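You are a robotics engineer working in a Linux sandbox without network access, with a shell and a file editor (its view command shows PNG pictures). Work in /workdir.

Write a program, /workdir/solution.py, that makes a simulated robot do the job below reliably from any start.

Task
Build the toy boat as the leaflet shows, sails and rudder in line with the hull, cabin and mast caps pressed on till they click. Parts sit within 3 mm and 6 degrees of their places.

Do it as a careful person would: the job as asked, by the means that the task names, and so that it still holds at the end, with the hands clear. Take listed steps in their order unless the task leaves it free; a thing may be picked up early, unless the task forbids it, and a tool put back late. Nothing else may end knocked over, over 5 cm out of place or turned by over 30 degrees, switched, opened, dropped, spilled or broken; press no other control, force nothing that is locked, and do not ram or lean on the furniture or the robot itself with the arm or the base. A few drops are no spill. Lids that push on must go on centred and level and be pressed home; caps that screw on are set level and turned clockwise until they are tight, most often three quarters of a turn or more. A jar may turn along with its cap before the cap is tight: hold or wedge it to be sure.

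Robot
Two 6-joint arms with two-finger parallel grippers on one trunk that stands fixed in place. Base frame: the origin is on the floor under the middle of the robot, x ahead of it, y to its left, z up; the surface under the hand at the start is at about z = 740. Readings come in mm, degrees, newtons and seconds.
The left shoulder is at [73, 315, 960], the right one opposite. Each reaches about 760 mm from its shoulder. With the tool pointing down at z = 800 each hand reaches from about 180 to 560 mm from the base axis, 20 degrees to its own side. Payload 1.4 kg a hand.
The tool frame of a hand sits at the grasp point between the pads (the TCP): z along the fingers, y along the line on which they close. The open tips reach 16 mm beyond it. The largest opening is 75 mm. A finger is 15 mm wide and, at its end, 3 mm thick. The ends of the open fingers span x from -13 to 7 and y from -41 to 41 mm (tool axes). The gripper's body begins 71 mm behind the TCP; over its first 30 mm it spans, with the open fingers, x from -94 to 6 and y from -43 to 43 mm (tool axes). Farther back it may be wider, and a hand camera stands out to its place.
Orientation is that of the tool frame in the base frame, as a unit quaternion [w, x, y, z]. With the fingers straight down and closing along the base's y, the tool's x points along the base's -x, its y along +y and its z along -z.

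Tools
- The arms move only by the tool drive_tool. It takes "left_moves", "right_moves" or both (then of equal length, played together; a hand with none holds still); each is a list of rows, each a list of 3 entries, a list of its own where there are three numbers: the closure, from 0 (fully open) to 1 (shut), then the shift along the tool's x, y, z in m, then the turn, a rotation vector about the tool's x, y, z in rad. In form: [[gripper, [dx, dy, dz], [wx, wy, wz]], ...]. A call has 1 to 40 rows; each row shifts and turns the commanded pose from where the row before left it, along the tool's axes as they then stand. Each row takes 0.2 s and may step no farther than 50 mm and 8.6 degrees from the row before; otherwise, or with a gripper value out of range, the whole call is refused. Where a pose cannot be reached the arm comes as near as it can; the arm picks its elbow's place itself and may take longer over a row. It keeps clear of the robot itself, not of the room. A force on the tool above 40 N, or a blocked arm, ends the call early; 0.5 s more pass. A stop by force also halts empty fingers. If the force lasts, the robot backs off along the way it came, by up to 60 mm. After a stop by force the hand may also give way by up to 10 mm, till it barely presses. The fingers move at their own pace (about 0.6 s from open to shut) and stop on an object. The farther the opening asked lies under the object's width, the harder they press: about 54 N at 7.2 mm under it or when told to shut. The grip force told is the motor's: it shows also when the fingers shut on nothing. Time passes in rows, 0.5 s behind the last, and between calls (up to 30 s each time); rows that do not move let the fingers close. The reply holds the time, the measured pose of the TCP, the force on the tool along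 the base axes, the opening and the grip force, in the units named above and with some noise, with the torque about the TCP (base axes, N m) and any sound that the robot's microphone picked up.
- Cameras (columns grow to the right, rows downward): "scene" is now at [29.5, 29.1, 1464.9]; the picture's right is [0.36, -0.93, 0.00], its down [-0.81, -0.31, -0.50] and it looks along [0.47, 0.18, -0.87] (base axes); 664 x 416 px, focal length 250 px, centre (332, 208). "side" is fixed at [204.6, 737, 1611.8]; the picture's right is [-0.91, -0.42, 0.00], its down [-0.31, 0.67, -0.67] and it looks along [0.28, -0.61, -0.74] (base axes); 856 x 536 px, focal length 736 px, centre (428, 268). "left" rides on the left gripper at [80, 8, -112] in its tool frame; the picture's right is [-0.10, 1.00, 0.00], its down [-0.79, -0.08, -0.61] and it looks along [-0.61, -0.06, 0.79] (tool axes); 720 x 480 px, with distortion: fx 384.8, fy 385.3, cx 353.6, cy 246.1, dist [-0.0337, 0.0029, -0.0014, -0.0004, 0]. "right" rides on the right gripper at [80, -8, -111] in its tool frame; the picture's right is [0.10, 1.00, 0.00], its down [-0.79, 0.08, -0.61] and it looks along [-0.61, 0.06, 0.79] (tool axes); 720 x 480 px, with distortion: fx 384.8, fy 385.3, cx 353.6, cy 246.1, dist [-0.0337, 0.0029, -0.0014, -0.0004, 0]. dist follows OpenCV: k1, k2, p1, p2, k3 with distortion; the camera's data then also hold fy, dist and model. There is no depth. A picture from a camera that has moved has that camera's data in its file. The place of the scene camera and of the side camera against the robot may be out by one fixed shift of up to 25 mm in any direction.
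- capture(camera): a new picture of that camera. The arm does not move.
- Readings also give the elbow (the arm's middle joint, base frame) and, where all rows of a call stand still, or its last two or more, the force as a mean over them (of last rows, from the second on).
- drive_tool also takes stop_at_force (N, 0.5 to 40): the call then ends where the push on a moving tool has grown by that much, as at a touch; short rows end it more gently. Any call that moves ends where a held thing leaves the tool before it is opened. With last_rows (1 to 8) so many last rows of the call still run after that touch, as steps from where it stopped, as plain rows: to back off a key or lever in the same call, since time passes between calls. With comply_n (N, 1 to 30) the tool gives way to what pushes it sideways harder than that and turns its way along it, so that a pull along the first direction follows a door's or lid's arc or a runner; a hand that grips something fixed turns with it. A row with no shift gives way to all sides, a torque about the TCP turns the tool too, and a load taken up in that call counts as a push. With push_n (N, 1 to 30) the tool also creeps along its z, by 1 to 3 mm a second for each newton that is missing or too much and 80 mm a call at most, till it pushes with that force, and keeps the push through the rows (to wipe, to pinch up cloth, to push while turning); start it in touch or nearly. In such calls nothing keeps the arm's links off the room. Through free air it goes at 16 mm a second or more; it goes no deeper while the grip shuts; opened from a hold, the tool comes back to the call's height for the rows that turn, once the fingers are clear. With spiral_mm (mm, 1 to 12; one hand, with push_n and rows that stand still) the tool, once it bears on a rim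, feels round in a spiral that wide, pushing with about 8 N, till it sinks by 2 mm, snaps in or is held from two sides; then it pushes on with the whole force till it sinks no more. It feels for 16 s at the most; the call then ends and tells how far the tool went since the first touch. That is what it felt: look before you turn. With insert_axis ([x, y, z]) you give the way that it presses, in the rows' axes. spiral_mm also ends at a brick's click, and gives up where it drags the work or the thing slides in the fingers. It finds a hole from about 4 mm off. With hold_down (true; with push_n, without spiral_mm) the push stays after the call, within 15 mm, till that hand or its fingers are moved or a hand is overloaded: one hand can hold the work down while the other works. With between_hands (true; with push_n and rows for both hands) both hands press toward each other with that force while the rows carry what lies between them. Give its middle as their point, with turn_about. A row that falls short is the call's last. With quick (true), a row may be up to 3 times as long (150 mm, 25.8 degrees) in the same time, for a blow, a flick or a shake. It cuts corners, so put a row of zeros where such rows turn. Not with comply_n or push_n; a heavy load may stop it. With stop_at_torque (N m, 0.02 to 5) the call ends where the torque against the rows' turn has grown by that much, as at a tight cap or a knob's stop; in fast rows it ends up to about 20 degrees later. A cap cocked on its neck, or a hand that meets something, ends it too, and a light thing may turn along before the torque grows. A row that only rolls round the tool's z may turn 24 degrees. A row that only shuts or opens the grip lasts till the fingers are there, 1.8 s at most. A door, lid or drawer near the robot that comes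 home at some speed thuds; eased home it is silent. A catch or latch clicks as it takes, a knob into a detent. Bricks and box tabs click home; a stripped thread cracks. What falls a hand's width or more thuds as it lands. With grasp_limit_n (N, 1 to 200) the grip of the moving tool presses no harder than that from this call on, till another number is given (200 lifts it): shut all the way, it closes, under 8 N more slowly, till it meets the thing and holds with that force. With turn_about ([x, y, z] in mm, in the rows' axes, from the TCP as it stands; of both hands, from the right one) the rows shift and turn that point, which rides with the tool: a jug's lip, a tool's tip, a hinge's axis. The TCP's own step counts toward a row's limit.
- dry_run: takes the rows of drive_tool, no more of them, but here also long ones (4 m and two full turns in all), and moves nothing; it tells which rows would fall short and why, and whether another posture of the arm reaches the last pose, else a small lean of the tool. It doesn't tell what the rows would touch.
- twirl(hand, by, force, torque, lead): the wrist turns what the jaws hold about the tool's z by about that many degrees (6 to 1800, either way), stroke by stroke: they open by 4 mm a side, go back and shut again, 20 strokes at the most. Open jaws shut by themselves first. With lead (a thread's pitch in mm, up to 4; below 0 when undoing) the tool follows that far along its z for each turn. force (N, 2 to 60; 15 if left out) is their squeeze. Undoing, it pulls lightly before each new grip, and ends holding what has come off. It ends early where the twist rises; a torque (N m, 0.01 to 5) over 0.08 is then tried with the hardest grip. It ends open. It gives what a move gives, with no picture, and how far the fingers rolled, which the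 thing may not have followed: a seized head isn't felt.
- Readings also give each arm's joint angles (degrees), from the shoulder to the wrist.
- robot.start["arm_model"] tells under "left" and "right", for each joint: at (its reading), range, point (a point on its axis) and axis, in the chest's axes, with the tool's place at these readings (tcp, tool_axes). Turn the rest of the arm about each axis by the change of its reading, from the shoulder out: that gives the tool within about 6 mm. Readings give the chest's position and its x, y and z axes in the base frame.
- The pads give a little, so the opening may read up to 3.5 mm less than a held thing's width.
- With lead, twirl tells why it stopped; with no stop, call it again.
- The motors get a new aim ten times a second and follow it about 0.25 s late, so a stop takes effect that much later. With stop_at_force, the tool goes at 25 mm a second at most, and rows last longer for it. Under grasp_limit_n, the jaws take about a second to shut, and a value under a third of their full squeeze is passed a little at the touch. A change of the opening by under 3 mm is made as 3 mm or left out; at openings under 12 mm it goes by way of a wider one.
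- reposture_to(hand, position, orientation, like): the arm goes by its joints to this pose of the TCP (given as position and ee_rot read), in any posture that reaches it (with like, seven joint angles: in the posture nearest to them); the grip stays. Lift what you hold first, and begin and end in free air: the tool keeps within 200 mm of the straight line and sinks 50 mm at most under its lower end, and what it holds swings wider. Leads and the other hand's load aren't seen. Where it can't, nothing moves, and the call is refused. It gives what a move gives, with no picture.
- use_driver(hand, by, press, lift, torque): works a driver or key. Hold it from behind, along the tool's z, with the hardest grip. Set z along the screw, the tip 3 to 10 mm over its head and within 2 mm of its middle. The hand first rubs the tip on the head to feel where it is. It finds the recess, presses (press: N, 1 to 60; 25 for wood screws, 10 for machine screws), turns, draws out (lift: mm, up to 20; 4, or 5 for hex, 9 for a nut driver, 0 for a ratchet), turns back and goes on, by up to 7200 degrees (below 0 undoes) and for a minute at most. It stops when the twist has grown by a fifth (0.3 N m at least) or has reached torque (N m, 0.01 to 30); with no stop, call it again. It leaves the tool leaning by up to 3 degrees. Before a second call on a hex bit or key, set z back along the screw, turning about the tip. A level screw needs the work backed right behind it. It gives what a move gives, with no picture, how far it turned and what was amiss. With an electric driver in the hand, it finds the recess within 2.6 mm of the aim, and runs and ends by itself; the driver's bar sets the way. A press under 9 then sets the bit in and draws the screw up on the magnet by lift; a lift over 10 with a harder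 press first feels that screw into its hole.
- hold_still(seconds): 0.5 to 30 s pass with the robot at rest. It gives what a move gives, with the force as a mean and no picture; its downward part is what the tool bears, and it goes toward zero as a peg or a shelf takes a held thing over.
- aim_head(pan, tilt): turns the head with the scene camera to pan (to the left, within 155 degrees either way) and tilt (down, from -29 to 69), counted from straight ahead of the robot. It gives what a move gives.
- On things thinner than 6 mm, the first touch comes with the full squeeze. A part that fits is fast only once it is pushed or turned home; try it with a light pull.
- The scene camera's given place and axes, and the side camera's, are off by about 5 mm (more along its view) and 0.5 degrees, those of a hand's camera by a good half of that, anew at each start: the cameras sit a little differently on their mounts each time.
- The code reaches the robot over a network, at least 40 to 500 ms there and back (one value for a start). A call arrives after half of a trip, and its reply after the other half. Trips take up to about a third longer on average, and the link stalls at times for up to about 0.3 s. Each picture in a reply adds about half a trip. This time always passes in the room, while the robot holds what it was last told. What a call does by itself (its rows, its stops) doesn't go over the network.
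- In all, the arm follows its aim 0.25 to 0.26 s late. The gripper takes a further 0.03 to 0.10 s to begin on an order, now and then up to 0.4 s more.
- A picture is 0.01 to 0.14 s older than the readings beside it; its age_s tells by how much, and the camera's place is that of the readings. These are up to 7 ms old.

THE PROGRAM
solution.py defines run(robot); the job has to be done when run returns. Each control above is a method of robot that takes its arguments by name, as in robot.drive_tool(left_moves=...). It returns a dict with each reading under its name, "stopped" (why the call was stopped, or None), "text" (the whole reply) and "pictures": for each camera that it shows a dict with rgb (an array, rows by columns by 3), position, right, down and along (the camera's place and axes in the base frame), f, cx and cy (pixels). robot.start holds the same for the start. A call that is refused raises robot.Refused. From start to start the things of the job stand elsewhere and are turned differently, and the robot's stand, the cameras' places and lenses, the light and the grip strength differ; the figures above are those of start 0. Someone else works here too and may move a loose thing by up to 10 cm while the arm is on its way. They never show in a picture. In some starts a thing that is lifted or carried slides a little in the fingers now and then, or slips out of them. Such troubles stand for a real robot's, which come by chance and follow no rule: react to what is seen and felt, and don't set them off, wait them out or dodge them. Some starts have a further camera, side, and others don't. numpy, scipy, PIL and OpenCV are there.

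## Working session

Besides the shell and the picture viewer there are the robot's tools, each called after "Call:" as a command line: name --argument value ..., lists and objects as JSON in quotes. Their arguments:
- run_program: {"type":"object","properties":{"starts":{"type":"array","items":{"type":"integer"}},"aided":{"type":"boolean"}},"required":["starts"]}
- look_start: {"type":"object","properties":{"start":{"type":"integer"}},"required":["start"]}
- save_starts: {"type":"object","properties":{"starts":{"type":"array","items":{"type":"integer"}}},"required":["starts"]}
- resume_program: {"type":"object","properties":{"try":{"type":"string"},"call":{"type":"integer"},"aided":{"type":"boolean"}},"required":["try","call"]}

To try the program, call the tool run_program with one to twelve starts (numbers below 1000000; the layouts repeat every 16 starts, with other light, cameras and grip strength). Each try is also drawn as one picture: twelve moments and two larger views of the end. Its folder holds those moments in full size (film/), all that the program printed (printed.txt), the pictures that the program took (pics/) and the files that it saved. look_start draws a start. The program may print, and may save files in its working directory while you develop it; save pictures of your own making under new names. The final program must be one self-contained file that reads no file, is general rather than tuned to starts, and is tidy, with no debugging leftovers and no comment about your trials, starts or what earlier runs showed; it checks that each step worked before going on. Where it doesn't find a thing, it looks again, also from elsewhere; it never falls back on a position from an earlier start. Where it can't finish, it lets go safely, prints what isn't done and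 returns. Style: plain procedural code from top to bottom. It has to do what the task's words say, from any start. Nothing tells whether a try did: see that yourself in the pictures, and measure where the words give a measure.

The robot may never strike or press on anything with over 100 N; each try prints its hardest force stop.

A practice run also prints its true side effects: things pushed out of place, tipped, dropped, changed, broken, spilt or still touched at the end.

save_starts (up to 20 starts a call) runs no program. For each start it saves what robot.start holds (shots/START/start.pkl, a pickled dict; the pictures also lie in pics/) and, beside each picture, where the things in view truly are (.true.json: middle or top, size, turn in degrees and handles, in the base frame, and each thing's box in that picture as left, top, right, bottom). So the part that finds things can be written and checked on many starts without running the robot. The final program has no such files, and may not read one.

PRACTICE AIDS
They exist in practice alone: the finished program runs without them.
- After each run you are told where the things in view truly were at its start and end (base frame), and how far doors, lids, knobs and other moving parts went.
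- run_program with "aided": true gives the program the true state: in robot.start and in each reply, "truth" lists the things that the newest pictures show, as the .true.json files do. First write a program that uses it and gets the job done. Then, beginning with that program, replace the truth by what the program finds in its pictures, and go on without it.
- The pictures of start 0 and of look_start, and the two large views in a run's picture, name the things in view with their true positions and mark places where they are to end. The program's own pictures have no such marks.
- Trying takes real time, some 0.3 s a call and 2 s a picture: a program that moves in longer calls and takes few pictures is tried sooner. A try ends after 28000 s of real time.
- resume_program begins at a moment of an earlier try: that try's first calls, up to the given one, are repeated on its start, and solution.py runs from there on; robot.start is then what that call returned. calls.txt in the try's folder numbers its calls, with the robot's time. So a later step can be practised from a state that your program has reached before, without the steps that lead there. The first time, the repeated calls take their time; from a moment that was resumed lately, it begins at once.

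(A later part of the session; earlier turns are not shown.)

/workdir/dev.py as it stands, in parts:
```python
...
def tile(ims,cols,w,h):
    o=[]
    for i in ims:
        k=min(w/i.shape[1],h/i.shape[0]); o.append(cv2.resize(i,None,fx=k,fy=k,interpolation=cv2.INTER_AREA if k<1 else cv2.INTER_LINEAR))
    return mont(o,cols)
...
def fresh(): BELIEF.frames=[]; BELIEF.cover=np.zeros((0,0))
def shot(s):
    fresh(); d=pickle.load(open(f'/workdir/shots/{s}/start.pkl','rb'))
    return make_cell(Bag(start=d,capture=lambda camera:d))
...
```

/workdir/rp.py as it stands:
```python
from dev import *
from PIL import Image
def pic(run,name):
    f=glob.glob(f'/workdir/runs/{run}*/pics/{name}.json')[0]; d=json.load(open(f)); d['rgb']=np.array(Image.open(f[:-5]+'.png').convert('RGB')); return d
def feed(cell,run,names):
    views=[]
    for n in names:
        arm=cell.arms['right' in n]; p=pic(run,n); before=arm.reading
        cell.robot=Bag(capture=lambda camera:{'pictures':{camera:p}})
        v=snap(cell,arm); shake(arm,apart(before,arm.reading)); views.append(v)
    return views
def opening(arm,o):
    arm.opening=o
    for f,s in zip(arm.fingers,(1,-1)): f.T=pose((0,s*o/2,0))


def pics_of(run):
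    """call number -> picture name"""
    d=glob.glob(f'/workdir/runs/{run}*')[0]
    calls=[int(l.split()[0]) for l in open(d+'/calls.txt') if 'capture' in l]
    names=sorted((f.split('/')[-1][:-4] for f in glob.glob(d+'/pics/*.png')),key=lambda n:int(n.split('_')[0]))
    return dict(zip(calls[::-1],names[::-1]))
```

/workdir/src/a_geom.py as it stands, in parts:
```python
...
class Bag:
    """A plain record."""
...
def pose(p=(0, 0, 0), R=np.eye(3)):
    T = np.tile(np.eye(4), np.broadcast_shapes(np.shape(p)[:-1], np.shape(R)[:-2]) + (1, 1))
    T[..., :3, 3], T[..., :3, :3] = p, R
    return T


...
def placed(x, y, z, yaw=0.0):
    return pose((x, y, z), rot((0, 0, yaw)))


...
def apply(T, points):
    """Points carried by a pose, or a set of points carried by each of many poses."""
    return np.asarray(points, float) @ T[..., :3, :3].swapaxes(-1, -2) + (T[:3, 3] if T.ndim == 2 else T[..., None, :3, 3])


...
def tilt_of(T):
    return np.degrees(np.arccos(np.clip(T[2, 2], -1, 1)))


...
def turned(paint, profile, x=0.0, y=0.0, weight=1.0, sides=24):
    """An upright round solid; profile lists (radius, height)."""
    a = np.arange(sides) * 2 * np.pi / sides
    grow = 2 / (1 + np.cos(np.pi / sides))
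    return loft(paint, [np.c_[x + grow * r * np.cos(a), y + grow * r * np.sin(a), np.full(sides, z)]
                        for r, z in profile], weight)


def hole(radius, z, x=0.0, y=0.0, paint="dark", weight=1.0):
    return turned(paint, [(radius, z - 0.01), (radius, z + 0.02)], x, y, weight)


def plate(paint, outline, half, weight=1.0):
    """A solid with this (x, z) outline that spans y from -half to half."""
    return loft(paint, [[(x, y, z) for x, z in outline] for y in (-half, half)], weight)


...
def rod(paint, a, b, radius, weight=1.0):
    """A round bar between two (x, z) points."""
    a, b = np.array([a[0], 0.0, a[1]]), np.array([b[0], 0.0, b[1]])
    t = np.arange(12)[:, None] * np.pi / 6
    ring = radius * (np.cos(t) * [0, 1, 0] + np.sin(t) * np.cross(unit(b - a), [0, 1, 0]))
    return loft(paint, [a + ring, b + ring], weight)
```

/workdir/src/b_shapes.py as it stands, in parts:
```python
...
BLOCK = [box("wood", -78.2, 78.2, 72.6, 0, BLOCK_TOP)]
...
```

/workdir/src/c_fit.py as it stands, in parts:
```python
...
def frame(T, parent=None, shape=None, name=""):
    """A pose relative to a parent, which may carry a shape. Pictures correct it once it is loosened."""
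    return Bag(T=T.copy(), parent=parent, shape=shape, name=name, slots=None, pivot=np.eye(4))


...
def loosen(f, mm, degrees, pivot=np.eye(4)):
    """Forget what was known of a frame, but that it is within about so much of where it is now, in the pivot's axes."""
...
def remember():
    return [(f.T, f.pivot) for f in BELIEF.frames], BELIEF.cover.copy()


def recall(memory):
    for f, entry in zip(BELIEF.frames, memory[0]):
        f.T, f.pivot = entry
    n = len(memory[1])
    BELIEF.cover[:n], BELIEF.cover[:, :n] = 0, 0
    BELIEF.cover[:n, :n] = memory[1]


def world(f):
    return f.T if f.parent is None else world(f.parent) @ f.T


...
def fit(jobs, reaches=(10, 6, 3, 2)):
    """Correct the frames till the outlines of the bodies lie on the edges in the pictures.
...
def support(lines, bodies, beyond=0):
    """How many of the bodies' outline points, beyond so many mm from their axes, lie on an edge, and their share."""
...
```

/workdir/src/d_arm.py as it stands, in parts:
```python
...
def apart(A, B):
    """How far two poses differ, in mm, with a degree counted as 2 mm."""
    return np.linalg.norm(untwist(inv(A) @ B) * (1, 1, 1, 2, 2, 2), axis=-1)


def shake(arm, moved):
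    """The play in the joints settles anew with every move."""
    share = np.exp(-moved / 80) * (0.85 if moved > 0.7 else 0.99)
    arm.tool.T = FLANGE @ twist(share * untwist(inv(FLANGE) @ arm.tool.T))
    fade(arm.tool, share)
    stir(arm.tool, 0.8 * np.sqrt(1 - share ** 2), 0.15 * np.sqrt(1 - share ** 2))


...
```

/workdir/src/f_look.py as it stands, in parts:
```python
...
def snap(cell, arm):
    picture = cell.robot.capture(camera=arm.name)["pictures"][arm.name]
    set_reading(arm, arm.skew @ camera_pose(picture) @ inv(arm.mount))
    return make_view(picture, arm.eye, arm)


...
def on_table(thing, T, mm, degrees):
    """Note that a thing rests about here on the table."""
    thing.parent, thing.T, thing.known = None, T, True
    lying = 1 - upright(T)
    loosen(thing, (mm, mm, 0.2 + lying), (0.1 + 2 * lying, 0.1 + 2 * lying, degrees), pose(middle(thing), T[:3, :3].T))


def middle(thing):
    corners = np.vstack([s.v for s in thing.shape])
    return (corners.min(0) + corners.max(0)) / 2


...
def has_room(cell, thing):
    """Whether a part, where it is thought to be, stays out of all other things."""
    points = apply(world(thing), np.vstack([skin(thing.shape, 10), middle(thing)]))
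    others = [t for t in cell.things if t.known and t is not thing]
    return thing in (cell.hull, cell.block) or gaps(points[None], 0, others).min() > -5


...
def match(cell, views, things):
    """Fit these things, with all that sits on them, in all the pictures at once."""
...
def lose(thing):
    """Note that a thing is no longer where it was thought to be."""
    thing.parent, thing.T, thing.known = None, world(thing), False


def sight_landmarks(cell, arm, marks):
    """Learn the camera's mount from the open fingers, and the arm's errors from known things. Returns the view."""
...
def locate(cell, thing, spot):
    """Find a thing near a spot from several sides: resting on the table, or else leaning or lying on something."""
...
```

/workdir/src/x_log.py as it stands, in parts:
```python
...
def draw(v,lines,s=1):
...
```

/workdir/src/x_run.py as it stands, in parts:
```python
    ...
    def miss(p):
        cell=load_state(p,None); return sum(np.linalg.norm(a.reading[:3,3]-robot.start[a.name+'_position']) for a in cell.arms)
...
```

```bash
cd /workdir && cat src/c_*.py
```

```text
# ---------------------------------------------------------------- frames, and how well they are known

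BELIEF = Bag(frames=[], cover=np.zeros((0, 0)))


def frame(T, parent=None, shape=None, name=""):
    """A pose relative to a parent, which may carry a shape. Pictures correct it once it is loosened."""
    return Bag(T=T.copy(), parent=parent, shape=shape, name=name, slots=None, pivot=np.eye(4))


def stir(f, mm, degrees):
    """A frame may have moved by about so much, along and about the axes of its pivot."""
    BELIEF.cover[f.slots, f.slots] += np.r_[np.broadcast_to(mm, 3), np.broadcast_to(degrees, 3)] ** 2.0


def fade(f, share):
    BELIEF.cover[f.slots] *= share
    BELIEF.cover[:, f.slots] *= share


def loosen(f, mm, degrees, pivot=np.eye(4)):
    """Forget what was known of a frame, but that it is within about so much of where it is now, in the pivot's axes."""
    if f.slots is None:
        f.slots = len(BELIEF.cover) + np.arange(6)
        BELIEF.frames.append(f)
        BELIEF.cover = np.pad(BELIEF.cover, (0, 6))
    f.pivot = pivot
    fade(f, 0)
    stir(f, mm, degrees)
    return f


def remember():
    return [(f.T, f.pivot) for f in BELIEF.frames], BELIEF.cover.copy()


def recall(memory):
    for f, entry in zip(BELIEF.frames, memory[0]):
        f.T, f.pivot = entry
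    n = len(memory[1])
    BELIEF.cover[:n], BELIEF.cover[:, :n] = 0, 0
    BELIEF.cover[:n, :n] = memory[1]


def world(f):
    return f.T if f.parent is None else world(f.parent) @ f.T


def lineage(f):
    return [] if f is None else [f] + lineage(f.parent)


def root_of(f):
    return lineage(f)[-1]


def correct(poses, error):
    for f, (T, pivot), move in zip(BELIEF.frames, poses, twist(error.reshape(-1, 6))):
        f.T = T @ pivot @ move @ inv(pivot)


def influence(f, other):
    """How the errors of all frames shift and turn a frame against another one, in the frame's own axes."""
    G, back = np.zeros((6, len(BELIEF.cover))), inv(world(f))
    for sign, chain in ((1, lineage(f)), (-1, lineage(other))):
        for link in chain:
            if link.slots is not None:
                T = back @ world(link) @ link.pivot
                G[:3, link.slots[:3]] += sign * T[:3, :3]
                G[3:, link.slots[3:]] += sign * T[:3, :3]
                G[:3, link.slots[3:]] += sign * np.radians(np.cross(T[:3, 3], T[:3, :3].T)).T
    return G


def spread(f, other=None):
    """The covariance of a frame's place (mm) and turn (degrees) against another one, in its own axes."""
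    G = influence(f, other)
    return G @ BELIEF.cover @ G.T


def doubt(f, other=None):
    return np.sqrt(np.maximum(np.diag(spread(f, other)), 0))


# ---------------------------------------------------------------- fitting shapes to pictures

MODEL_ERROR = np.array([0.12, 0.12, 0.15, 0.12, 0.12, 0.12])
EDGE_BIAS = 0.7  # pixels by which blur and shade may widen or narrow a whole outline


def to_pixels(view, xy):
    """From points on the camera's plane z = 1 to pixels, with the lens's distortion."""
    k1, k2, p1, p2, k3 = view.dist
    x, y = xy[..., 0], xy[..., 1]
    r2 = np.minimum(x * x + y * y, 2.5)
    k = 1 + r2 * (k1 + r2 * (k2 + r2 * k3))
    return np.stack([view.cx + view.fx * (x * k + 2 * p1 * x * y + p2 * (r2 + 2 * x * x)),
                     view.cy + view.fy * (y * k + p1 * (r2 + 2 * y * y) + 2 * p2 * x * y)], -1)


def to_plane(view, pixels):
    K = np.array([[view.fx, 0, view.cx], [0, view.fy, view.cy], [0, 0, 1]])
    return cv2.undistortPoints(np.asarray(pixels, float).reshape(-1, 1, 2), K, view.dist).reshape(-1, 2)


def project(view, points):
    p = apply(inv(world(view.eye)), points)
    return to_pixels(view, p[..., :2] / np.maximum(p[..., 2:], 1.0))


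def inside(view, pixels, margin=2):
    h, w = view.rgb.shape[:2]
    return ((pixels >= margin) & (pixels <= np.array([w, h]) - 1 - margin)).all(-1)


def sample(image, pixels):
    flat = pixels.reshape(-1, 2).astype(np.float32)
    flat = np.vstack([flat, np.zeros((-len(flat) % 1000, 2), np.float32)]).reshape(-1, 1000, 2)
    out = cv2.remap(image, flat, None, cv2.INTER_LINEAR, borderMode=cv2.BORDER_REPLICATE)
    return out.reshape(-1, *image.shape[2:])[:pixels.size // 2].reshape(pixels.shape[:-1] + image.shape[2:])


def cast(view, bodies, xy):
    """For each ray of the camera, the depth, paint and owner (index in bodies) of the first solid hit."""
    rays = np.c_[xy, np.ones(len(xy))]
    depth, paint, owner = np.full(len(xy), np.inf), np.zeros(len(xy), int), np.full(len(xy), -1)
    eye = world(view.eye)
    for i, body in enumerate(bodies):
        T = inv(world(body)) @ eye
        origin, d = T[:3, 3], rays @ T[:3, :3].T
        ways = unit(d)
        for s in body.shape:
            c = s.centre - origin
            near = np.flatnonzero(ways @ c > np.sqrt(c @ c - s.radius ** 2) if c @ c > s.radius ** 2 else depth)
            if len(near) == 0:
                continue
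            slope = d[near] @ s.normal.T
            t = (s.reach - s.normal @ origin) / np.where(np.abs(slope) < 1e-9, 1e-9, slope)
            enter = np.where(slope < 0, t, -np.inf).max(1)
            hit = (enter < np.where(slope >= 0, t, np.inf).min(1)) & (enter > 0) & (enter < depth[near])
            depth[near[hit]], paint[near[hit]], owner[near[hit]] = enter[hit], PAINT[s.paint], i
    return depth, paint, owner


def outline(view, body, bodies, spacing=4.0):
    """Points on the visible outline of a body's solids, with the paints expected on either side."""
    T = inv(world(view.eye)) @ world(body)
    origin = inv(T)[:3, 3]
    found = []
    for number, s in enumerate(body.shape):
        if not s.weight:
            continue
        front = s.normal @ origin > s.offset
        e = s.edges[front[s.edges[:, 2]] != front[s.edges[:, 3]]]
        v = apply(T, s.v)
        e = e[(v[e[:, 0], 2] > 15) & (v[e[:, 1], 2] > 15)]
        if len(e) == 0:
            continue
        xy = v[:, :2] / np.maximum(v[:, 2:], 15)
        way = xy[e[:, 1]] - xy[e[:, 0]]
        length = np.minimum(np.linalg.norm(way, axis=1) * view.fx, 1500)
        total = np.cumsum(length)
        at = np.arange(spacing / 2, total[-1], spacing)
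        k = np.searchsorted(total, at)
        t = 1 - (total[k] - at) / length[k]
        normal = unit(way[k] @ [[0, 1], [-1, 0]])
        normal *= np.sign(((xy[e[k, 0]] - xy.mean(0)) * normal).sum(1))[:, None]
        found.append(np.c_[s.v[e[k, 0]] * (1 - t[:, None]) + s.v[e[k, 1]] * t[:, None], normal,
                           np.tile([PAINT[s.paint], s.weight, number], (len(k), 1)), e[k, :2], t])
    rows = np.vstack(found) if found else np.zeros((0, 11))
    p = apply(T, rows[:, :3])
    xy = p[:, :2] / p[:, 2:]
    keep = inside(view, to_pixels(view, xy), 4)
    rows, p, xy = rows[keep], p[keep], xy[keep]
    step = rows[:, 3:5] / view.fx
    depth, paint, owner = (a.reshape(4, -1) for a in
                           cast(view, bodies, np.vstack([xy + k * step for k in (-0.15, 0.7, -2.0, 2.5)])))
    me = [b is body for b in bodies].index(True)
    keep = ((paint[0] == rows[:, 5]) & (owner[0] == me) & (depth[0] > p[:, 2] - 6) & (depth[1] > p[:, 2] - 3)
            & (paint[2] == paint[0]) & (paint[3] == paint[1]) & (paint[0] != paint[1]))
    rows = rows[keep]
    return Bag(view=view, body=body, point=rows[:, :3], normal=rows[:, 3:5], xy=xy[keep], weight=rows[:, 6],
               inner=paint[0, keep], outer=paint[1, keep], source=rows[:, 7:])


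def tones(rgb):
    """Brightness (log) and two hue coordinates of colours that are scaled so that the table is 1."""
    total = rgb.sum(-1) + 0.24
    return np.stack([np.log(total / 3), (rgb[..., 0] - rgb[..., 1]) / total, (rgb[..., 1] - rgb[..., 2]) / total], -1)


def unlike(tone, paint):
    """Squared distance of tones from those of a paint, in its own spreads."""
    return ((((tone - TONE_MEAN[paint])[..., None, :] @ TONE_WHITEN[paint])[..., 0, :]) ** 2).sum(-1)


def edge_scores(o, reach):
    """How well each place along the normals of an outline looks like the edge that is expected."""
    s = np.arange(-reach - 4, reach + 4.01, 0.5)
    line = o.xy[:, None] + s[:, None] * o.normal[:, None] / o.view.fx
    across = (o.normal @ [[0, 1], [-1, 0]])[:, None] / o.view.fx
    rgb = sum(sample(o.view.rgb, to_pixels(o.view, line + k * across)) for k in (-1, 0, 1)) / 3
    inner, outer = (rgb[:, 3:-13] + rgb[:, 4:-12]) / 2, (rgb[:, 12:-4] + rgb[:, 13:-3]) / 2
    slope = np.linalg.norm(rgb[:, 9:-7] + rgb[:, 10:-6] - rgb[:, 7:-9] - rgb[:, 6:-10], axis=-1) / 2
    a, b = tones(inner), tones(outer)
    A, B = o.inner[:, None], o.outer[:, None]
    aa, bb = unlike(a, A), unlike(b, B)
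    order = unlike(b, A) - aa + unlike(a, B) - bb
    fits = 1 / (1 + (aa / 10) ** 2) / np.where(B == 0, 1 + np.minimum(bb / 20, 1.5), 1 + (bb / 10) ** 2)
    level = (inner + outer).mean(-1) / 2 + 0.3
    return s[8:-8], slope, fits * np.clip(0.4 + order / 10, 0, 1) * np.tanh(slope / level / 0.15)


def find_edges(o, reach):
    """Pick the edge for each point of an outline: its offset in pixels and how sure it is."""
    s, slope, score = edge_scores(o, reach)
    peak = (slope[:, 1:-1] >= slope[:, :-2]) & (slope[:, 1:-1] > slope[:, 2:])
    rank = peak * score[:, 1:-1] * np.sqrt(slope[:, 1:-1]) * np.exp(-0.7 * (s[1:-1] / reach) ** 2)
    k, i = rank.argmax(1) + 1, np.arange(len(rank))
    a, b, c = slope[i, k - 1], slope[i, k], slope[i, k + 1]
    o.shift = s[k] + 0.25 * np.clip((c - a) / np.maximum(2 * b - a - c, 1e-6), -1, 1)
    o.sure = score[i, k] * (rank.max(1) > 0)
    o.goal = (o.xy * o.normal).sum(1) + o.shift / o.view.fx


def residuals(o):
    """Pixel distances of an outline's points from their edges, and how a move of the body changes them."""
    T = inv(world(o.view.eye)) @ world(o.body)
    p = apply(T, o.point)
    along = (p[:, :2] * o.normal).sum(1) / p[:, 2]
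    g = (np.c_[o.normal, -along] * o.view.fx / p[:, 2:]) @ T[:3, :3]
    return (along - o.goal) * o.view.fx, np.c_[g, np.radians(np.cross(o.point, g))]


def fit(jobs, reaches=(10, 6, 3, 2)):
    """Correct the frames till the outlines of the bodies lie on the edges in the pictures.

    Each job is (view, bodies to fit, all bodies that may show). Returns the outlines.
    """
    before, P = remember()
    error, seen = np.zeros(len(P)), []
    for reach in reaches:
        lines = [outline(view, body, shown, 3.0 if reach < 5 else 5.0) for view, fitted, shown in jobs for body in fitted]
        seen = [o for o in lines if len(o.point)]
        if not seen:
            return seen
        for o in seen:
            find_edges(o, reach)
        G = np.vstack([influence(o.body, o.view.eye) for o in seen])
        for scale in np.array([0.6, 0.35, 0.2, 0.15]) * reach + 0.3:
            H, b = np.zeros((len(G), len(G))), np.zeros(len(G))
            for i, o in enumerate(seen):
                o.miss, J = residuals(o)
                w = o.weight * o.sure / (1 + (o.miss / scale) ** 2) ** 2 / (scale + 0.4) ** 2
                weighted, k = w[:, None] * (J - w @ J / (w.sum() + EDGE_BIAS ** -2)), slice(6 * i, 6 * i + 6)
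                damp = np.linalg.inv(np.eye(6) + weighted.T @ J * MODEL_ERROR ** 2)
                H[k, k], b[k] = damp @ weighted.T @ J, damp @ weighted.T @ o.miss
            gain = P @ G.T @ np.linalg.inv(np.eye(len(G)) + H @ G @ P @ G.T)
            error = gain @ (H @ G @ error - b)
            correct(before, error)
    P = P - gain @ H @ G @ P
    BELIEF.cover = (P + P.T) / 2
    return seen


def support(lines, bodies, beyond=0):
    """How many of the bodies' outline points, beyond so many mm from their axes, lie on an edge, and their share."""
    good, total = 0.0, 0.0
    for o in (o for o in lines if o.body in bodies):
        sure, weight = o.sure > 0.12, o.weight * (np.linalg.norm(o.point[:, :2], axis=1) >= beyond)
        bias = np.clip(np.median(np.r_[o.miss[sure], 0]), -EDGE_BIAS, EDGE_BIAS)
        good, total = good + weight @ (sure & (np.abs(o.miss - bias) < 1.2)), total + weight.sum()
    return good, good / max(total, 1)


def likeness(view, paint):
    """A picture of how much each pixel looks like a paint rather than like the table or the fingers."""
    if paint not in view.maps:
        if "tone" not in view.maps:
            view.maps["tone"] = tones(cv2.GaussianBlur(view.rgb, (0, 0), 0.8))
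            view.maps["plain"] = np.minimum(*(unlike(view.maps["tone"], PAINT[p]) for p in ("table", "finger")))
        d = unlike(view.maps["tone"], paint)
        view.maps[paint] = (np.clip(0.5 + (view.maps["plain"] - d) / 8, 0, 1) / (1 + (d / 14) ** 2)).astype(np.float32)
    return view.maps[paint]


def rate(view, bodies, shown, moves, gap=3.0, total=False):
    """How well the bodies' colours match the picture after each of these moves in the camera's frame.

    That is the mean over their outlines, or else the total, which gains nothing by a body's being hidden.
    """
    score, count, length = np.zeros(len(moves)), 0, 0
    for body in bodies:
        o = outline(view, body, shown, 4.0)
        p = apply(inv(world(view.eye)) @ world(body), o.point)
        step = np.c_[o.normal, np.zeros(len(p))] * p[:, 2:] * gap / view.fx
        thin, length = np.arange(len(p)) % (1 + len(p) // 150) == 0, length + len(p)
        for paint in set(o.inner) - {PAINT["dark"]}:
            k = thin & (o.inner == paint)
            if not k.any():
                continue
            for sign in (-1, 1):
                q = (p[k] + sign * step[k]) @ moves[:, :3, :3].transpose(0, 2, 1) + moves[:, None, :3, 3]
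                pixels = to_pixels(view, q[..., :2] / np.maximum(q[..., 2:], 1))
                score -= sign * (sample(likeness(view, paint), pixels) * inside(view, pixels)).sum(1)
            count += k.sum()
    return score / max(count, 1) * (length if total else 1)


def heed(G, measured, variances):
    """Move the frames toward a rough measurement, without trusting them any more for it."""
    poses, P = remember()
    correct(poses, P @ G.T @ np.linalg.solve(G @ P @ G.T + np.diag(variances), measured))


def turn_roughly(view, bodies, shown, degrees):
    """Turn a camera that may be out by so many degrees till the bodies lie on their colours."""
    turns = grid([0], [0], [0], span(degrees, 0.8), span(degrees, 0.8), span(degrees, 3.0))
    heed(influence(view.eye, None), -turns[rate(view, bodies, shown, twist(turns), 4.0).argmax()], [9, 9, 9, 0.1, 0.1, 0.5])


def shift_roughly(view, body, shown, mm):
    """Shift a body that may be out by so many mm against a camera till it lies on its colours."""
    shifts, R = grid(span(mm, 1), span(mm, 1), [0]), (inv(world(view.eye)) @ world(body))[:3, :3]
    heed(R @ influence(body, view.eye)[:3], shifts[rate(view, [body], shown, pose(shifts), 4.0).argmax()], [1, 1, 9])
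```

```bash
cd /workdir && cat > t_616.py <<'E'
from rp import *
run='062_start616'
cell=shot(0)
on_table(cell.block,placed(506.5,359.5,740,-50),1,1); on_table(cell.hull,placed(304,33,740,-106),1,1)
cell.sails[1].known=True
red=cell.sails[0]; lose(red)
m=pics_of(run)
def at(name):
    arm=cell.arms['right' in name]; p=pic(run,name); before=arm.reading
    cell.robot=Bag(capture=lambda camera:{'pictures':{camera:p}})
    snap(cell,arm); shake(arm,apart(before,arm.reading)); opening(arm,75); return arm
for c in (308,454,460,478,482,332,344,314,338):
    arm=at(m[c]); v=sight_landmarks(cell,arm,[cell.block,cell.hull,cell.sails[1]]); print(c,v is not None)
def note(kind,*a):
    if kind=='attitude': print('  ',kind,*[np.round(x,1) if not isinstance(x,str) else x for x in a])
    if kind=='seek' and a[3]>.4: print('  seek',np.round(a[1:4],2),a[0].T[:3,3])
    if kind=='look' and a[2]==[red]:
        global LAST; LAST=a; print('   look',['%d/%.2f'%support([o],[red]) for o in a[1]],'room',has_room(cell,red))
import dev
for trio in ((320,324,328),(344,348,352),(368,372,376),(1440,1444,1448)):
    def look_round(cell,spot,**w):
        for c in trio: yield at(m[c])
    dev.look_round=look_round; dev.note=note
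    mem=remember(); t=time.time()
    print(trio,locate(cell,red,np.array([640,350,770.])),apply(red.T,middle(red)),tilt_of(red.T),time.time()-t)
    recall(mem); red.known=False
E
python t_616.py
```

```text
308 True
454 True
460 True
478 True
482 True
332 True
344 True
314 True
338 True
  seek [ 0.23 30.    0.79] [702.75 339.18 747.69]
  seek [ 0.22 29.    0.76] [617.16 273.24 748.69]
   look ['31/0.82', '53/0.45', '27/0.44'] room True
   look ['47/0.90', '89/0.79', '58/0.81'] room True
   attitude [642.1 333.7 765.5] 89.8 -21.4 3.98
   look ['49/0.80', '58/0.47', '54/0.59'] room True
   attitude [640.2 332.4 765.7] 89.9 -79.8 3.98
   look ['32/0.58', '35/0.27', '33/0.51'] room False
   attitude [632.7 330.7 768.8] 79.3 -96.0 3.98
   look ['16/0.31', '48/0.35', '13/0.41'] room True
   attitude [623.8 325.3 771.8] 63.0 -143.2 3.98
   look ['45/0.66', '68/0.58', '46/0.62'] room True
   attitude [629.  327.9 769.8] 92.5 -25.0 3.98
   look ['38/0.54', '44/0.33', '25/0.37'] room True
   attitude [625.2 320.3 768.5] 90.7 -81.7 3.98
   look ['17/0.59', '25/0.19', '31/0.79'] room False
   attitude [627.9 332.8 771. ] 66.4 -117.2 3.98
   look ['24/0.75', '37/0.27', '32/0.46'] room False
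   attitude [625.4 329.8 768.2] 122.6 -124.3 3.98
   look ['20/0.69', '18/0.13', '25/0.78'] room False
   attitude [648.8 336.2 764.3] 101.4 -50.6 3.98
   look ['31/0.84', '49/0.43', '28/0.54'] room False
   attitude [638.2 337.9 750. ] 89.4 -46.9 3.98
(320, 324, 328) True [642.1  333.67 765.48] 89.83987898533154 6.666906118392944
  seek [ 0.35 40.    0.69] [702.57 339.41 747.58]
  seek [ 0.3  28.    0.45] [642.5  275.84 748.05]
  seek [ 0.33 39.    0.67] [619.06 272.71 748.47]
  seek [ 0.28 47.    0.51] [704.39 338.94 747.99]
  seek [ 0.29 41.    0.48] [619.64 272.14 748.03]
   look ['59/0.75', '107/0.70', '74/0.63'] room True
   attitude [641.3 333.1 766.7] 90.4 -21.8 0.00
   look ['55/0.75', '71/0.43', '70/0.58'] room True
   attitude [639.8 332.2 766.3] 90.0 -80.2 0.00
   look ['29/0.37', '53/0.32', '40/0.48'] room True
   attitude [630.3 330.6 768.1] 65.2 -145.7 0.00
   look ['31/0.41', '55/0.31', '35/0.44'] room False
   attitude [628.6 329.5 768.1] 115.5 -142.9 0.00
   look ['29/0.32', '34/0.19', '73/0.63'] room False
   attitude [636.2 328.3 767.3] 79.4 -96.7 0.00
   look ['20/0.27', '18/0.10', '36/0.38'] room True
   attitude [633.3 336.6 771.5] 72.8 -118.8 0.00
   look ['37/0.59', '39/0.28', '47/0.41'] room True
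   attitude [633.7 334.6 769.9] 66.2 38.9 0.00
   look ['33/0.45', '17/0.10', '42/0.44'] room True
   attitude [617.1 336.8 777.5] 67.2 -138.0 0.00
   look ['19/0.28', '13/0.07', '50/0.53'] room False
   attitude [634.7 331.6 768.7] 106.7 -61.0 0.00
   look ['20/0.33', '13/0.08', '59/0.56'] room False
   attitude [637.6 327.3 764.3] 107.6 -43.4 0.00
(344, 348, 352) False [532.36 410.51 831.49] 1.29999999999994 6.836031913757324
  seek [ 0.28 45.    0.48] [703.66 339.23 748.06]
  seek [ 0.28 44.    0.51] [619.61 271.75 748.  ]
   look ['79/0.68', '109/0.69', '73/0.59'] room True
   attitude [641.  334.2 766.6] 90.6 -22.2 0.00
   look ['54/0.43', '73/0.42', '71/0.55'] room True
   attitude [638.4 331.6 767.5] 89.7 -80.3 0.00
   look ['30/0.20', '49/0.28', '36/0.44'] room True
   attitude [629.6 332.  769.3] 65.1 -144.8 0.00
   look ['38/0.29', '35/0.19', '68/0.57'] room False
   attitude [637.2 331.8 767.5] 79.9 -97.3 0.00
   look ['34/0.24', '54/0.31', '29/0.38'] room False
   attitude [630.5 330.6 767.3] 117.1 -138.6 0.00
   look ['34/0.28', '36/0.22', '50/0.44'] room True
   attitude [652.5 341.4 763.9] 90.0 -79.9 0.00
   look ['20/0.16', '17/0.09', '36/0.37'] room True
   attitude [628.6 332.2 771.9] 72.7 -121.0 0.00
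   look ['27/0.22', '32/0.16', '29/0.41'] room False
   attitude [628.9 328.6 770.5] 109.2 -87.7 0.00
   look ['31/0.35', '31/0.24', '36/0.40'] room False
   attitude [630.3 337.3 752.8] 87.1 -141.5 0.00
   look ['38/0.33', '37/0.25', '56/0.50'] room True
   attitude [632.5 335.5 770.8] 66.2 38.9 0.00
(368, 372, 376) False [532.36 410.51 831.49] 1.29999999999994 6.463818073272705
  seek [ 0.25 22.    0.5 ] [720.24 354.22 747.44]
  seek [ 0.26 20.    0.5 ] [641.48 292.25 748.76]
  seek [ 0.23 47.    0.65] [444.32 405.43 748.17]
  seek [ 0.23 51.    0.68] [525.63 473.46 748.11]
   look ['65/0.82', '99/0.80', '29/0.71'] room True
   attitude [641.3 333.5 765.5] 90.4 -21.5 3.84
   look ['61/0.78', '60/0.45', '22/0.34'] room True
   attitude [636.3 331.  766.7] 89.5 -79.5 3.84
   look ['29/0.46', '52/0.33', '17/0.40'] room False
   attitude [629.8 327.9 767.8] 60.5 -143.3 3.84
   look ['30/0.55', '31/0.23', '14/0.37'] room False
   attitude [625.9 329.4 771.4] 76.3 -97.5 3.84
   look ['38/0.60', '32/0.20', '8/0.27'] room False
   attitude [625.5 326.3 769.6] 117.9 -123.0 3.84
   look ['28/0.50', '22/0.15', '12/0.43'] room False
   attitude [639.6 329.9 765. ] 104.3 -64.0 3.84
   look ['24/0.34', '46/0.32', '16/0.33'] room False
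   attitude [620.3 317.4 769.7] 83.5 -83.1 3.84
   look ['24/0.47', '16/0.11', '7/0.21'] room True
   attitude [610.6 336.1 777.4] 64.6 -128.2 3.84
   look ['35/0.50', '45/0.32', '11/0.23'] room False
   attitude [641.9 329.  764.6] 113.6 -147.5 3.84
   look ['19/0.61', '15/0.10', '18/0.34'] room True
   attitude [608.3 333.2 778.2] 113.8 -87.1 3.84
(1440, 1444, 1448) True [641.31 333.51 765.5 ] 90.39947628726556 5.19403862953186
```

```bash
cd /workdir && cat >> t_616.py <<'E'
E
python - <<'E'
s=open('/workdir/t_616.py').read()
s=s.replace("global LAST; LAST=a;","IMS.append([draw(v,a[1],4,flip=True) for v in a[0]]) if len(a[0])==3 and support(a[1],[red])[0]>215 else 0;").replace("def note(kind","IMS=[]\ndef note(kind")
s=s.replace("((320,324,328),(344,348,352),(368,372,376),(1440,1444,1448))","((344,348,352),(368,372,376))")
s+="\ncv2.imwrite('view/a.png',tile([i for r in IMS for i in r],3,520,480))\n"
open('/workdir/t_616b.py','w').write(s)
E
python t_616b.py | tail -1; grep -n "def sail_shape" -A4 src/b_shapes.py
```

```text
(368, 372, 376) False [532.36 410.51 831.49] 1.29999999999994 6.612292289733887
60:def sail_shape(paint):
61-    return [turned("wood", [(8.1, 0), (8.1, 107.2), (7.3, 108)]), hole(5.45, 108), rod("wood", (-7, 4), (-90, 4), 2.3),
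62-            rod("wood", (-7, 89.7), (-53, 106.9), 2.1), plate(paint, [(-7, 4), (-89, 4), (-51.4, 106.3), (-7, 89.7)], 0.5)]
63-
64-
```

View /workdir/view/a.png

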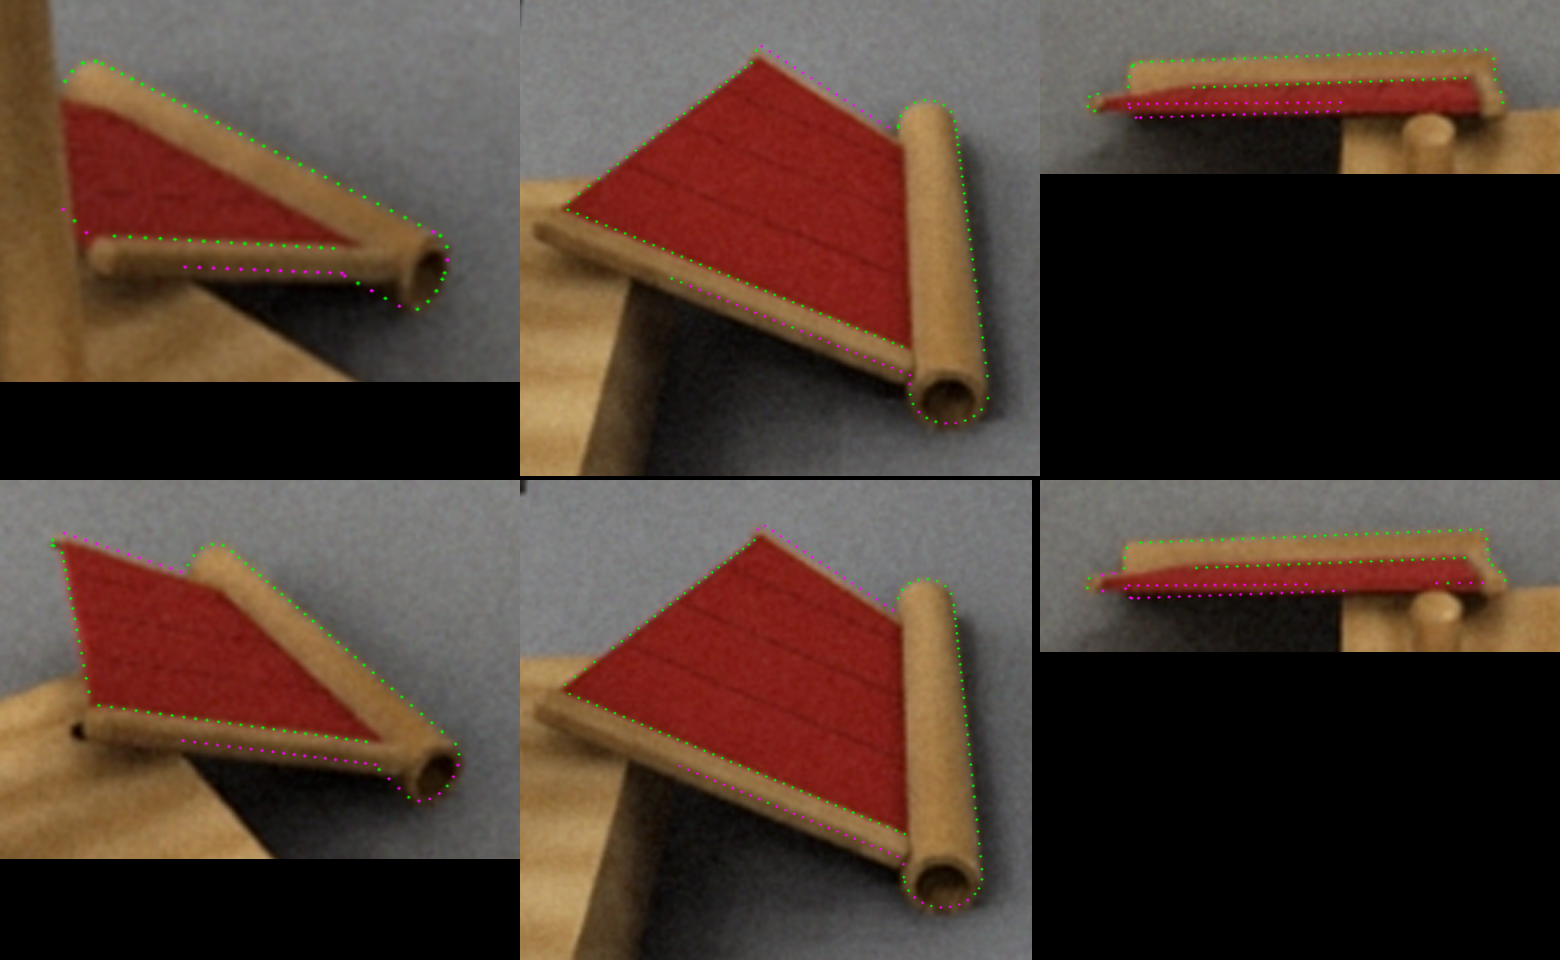

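```bash
cd /workdir && cat > t_sail.py <<'E'
from rp import *
import dev
run='062_start616'
cell=shot(0)
on_table(cell.block,placed(506.5,359.5,740,-50),1,1); on_table(cell.hull,placed(304,33,740,-106),1,1)
cell.sails[1].known=True
red,white=cell.sails; lose(red)
m=pics_of(run)
def at(name):
    arm=cell.arms['right' in name]; p=pic(run,name); before=arm.reading
    cell.robot=Bag(capture=lambda camera:{'pictures':{camera:p}})
    snap(cell,arm); shake(arm,apart(before,arm.reading)); opening(arm,75); return arm
for c in (308,454,460,478,482,332,344,314,338):
    arm=at(m[c]); v=sight_landmarks(cell,arm,[cell.block,cell.hull,white])
def look_round(cell,spot,**w):
    for c in (320,324,328): yield at(m[c])
dev.look_round=look_round
print(locate(cell,red,np.array([640,350,770.])))
jobs=[]
for c in (320,324,328,344,348,352,368,372,376,1444,1448,1451,1453,356):
    arm=at(m[c]); v=snap(cell,arm)
    lines=match(cell,[v],[cell.block,red]); print(c,['%d/%.2f'%support(lines,[b]) for b in (cell.block,red,white)])
    v.arms=[frame(world(b),None,b.shape,b.name) for b in arm.hand]
    jobs.append((v,world(arm.eye),world(red),world(white),world(cell.block)))
pickle.dump([({k:x for k,x in v.__dict__.items() if k not in('eye','arms','maps')},[(f.T) for f in v.arms],e,r,w,b) for v,e,r,w,b in jobs],open('/tmp/sailjobs.pkl','wb'))
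hand=[b.shape for b in cell.arms[0].hand]
def shape(paint,p):
    t,br,bz,bx,gr,gz0,gx,gz1,cx,cz,px,pz,tz=p
    return [turned("wood", [(8.1, 0), (8.1, 107.2), (7.3, 108)]), hole(5.45, 108), rod("wood", (-7, bz), (-bx, bz), br),
            rod("wood", (-7, gz0), (-gx, gz1), gr), plate(paint, [(-7, cz), (-cx, cz), (-px, pz), (-7, tz)], t)]
def cost(p,show=False):
    fresh(); tot=0; n=0; ims=[]; G=0
    for v,e,r,w,b in jobs:
        fresh(); v.eye=frame(e); R=loosen(frame(r,None,shape('red',p),'red'),2,2,pose((-40,0,54))); W=loosen(frame(w,None,shape('white',p),'white'),2,2,pose((-40,0,54)))
        shown=[R,W,frame(b,None,BLOCK,'block')]+v.arms
        lines=fit([(v,[R,W],shown)],(4,3,3))
        for o in lines:
            k=o.sure>.12; tot+=(np.minimum(np.abs(o.miss[k]),1.6)**2).sum()+2.56*(~k).sum(); n+=len(k)
        G+=support(lines,[R,W])[0]
        if show: ims.append(draw(v,lines,3,flip=True))
    if show: cv2.imwrite('view/a.png',tile(ims[1:13],4,390,330))
    return tot/n,G/n
p=np.array([.5,2.3,4,90,2.1,89.7,53,106.9,89,4,51.4,106.3,89.7]); best=cost(p); print(best)
from multiprocessing import Pool
for step in (.6,.6,.4,.3,.2,.2):
    for i in range(len(p)):
        if i==9: continue
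        for s in (1,-1):
            moved=False
            while True:
                q=p.copy(); q[i]+=s*step
                if q[i]<=.2: break
                c=cost(q)
                if c[0]<best[0]-.001: p,best,moved=q,c,True
                else: break
            if moved: break
    print(step,p,best,flush=True)
cost(p,True)
E
timeout 570 python t_sail.py
```

```text
True
320 ['172/0.93', '49/0.77', '102/0.99']
324 ['161/0.95', '92/0.81', '123/0.96']
328 ['162/0.98', '52/0.75', '112/0.96']
344 ['77/0.87', '57/0.75', '147/0.93']
348 ['88/0.87', '96/0.64', '163/0.73']
352 ['144/0.98', '69/0.54', '49/0.43']
368 ['90/0.96', '80/0.68', '148/0.89']
372 ['77/0.80', '105/0.66', '162/0.71']
376 ['146/0.99', '70/0.54', '59/0.53']
1444 ['181/0.97', '85/0.71', '148/0.90']
1448 ['213/0.97', '33/0.73', '115/0.93']
1451 ['80/0.54', '153/0.67', '135/0.99']
1453 ['113/0.56', '109/0.53', '76/1.00']
356 ['91/0.92', '65/0.76', '77/0.95']
(np.float64(0.6410503060012049), np.float64(0.8223083310268475))
0.6 [  1.7   3.5   4.6  89.4   2.1  89.7  53.  106.3  89.    4.   51.4 106.3  89.7] (np.float64(0.20515527483555707), np.float64(0.9515282494597098))
0.6 [  1.7   3.5   4.6  89.4   2.1  89.1  53.6 106.3  89.    4.   51.4 106.3  90.3] (np.float64(0.1990675765226013), np.float64(0.9518667078062326))
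0.4 [  1.7   3.5   4.6  89.4   2.1  89.1  53.6 106.3  89.    4.   51.4 106.3  90.3] (np.float64(0.1990675765226013), np.float64(0.9518667078062326))
0.3 [  1.7   3.5   4.6  89.4   2.1  89.1  53.9 106.3  89.    4.   51.4 106.3  90.3] (np.float64(0.19660122463304727), np.float64(0.9534238124614436))
0.2 [  1.7   3.5   4.6  89.4   2.1  89.1  53.9 106.3  89.    4.   51.4 106.3  90.3] (np.float64(0.19660122463304727), np.float64(0.9534238124614436))
0.2 [  1.7   3.5   4.6  89.4   2.1  89.1  53.9 106.3  89.    4.   51.4 106.3  90.3] (np.float64(0.19660122463304727), np.float64(0.9534238124614436))
```

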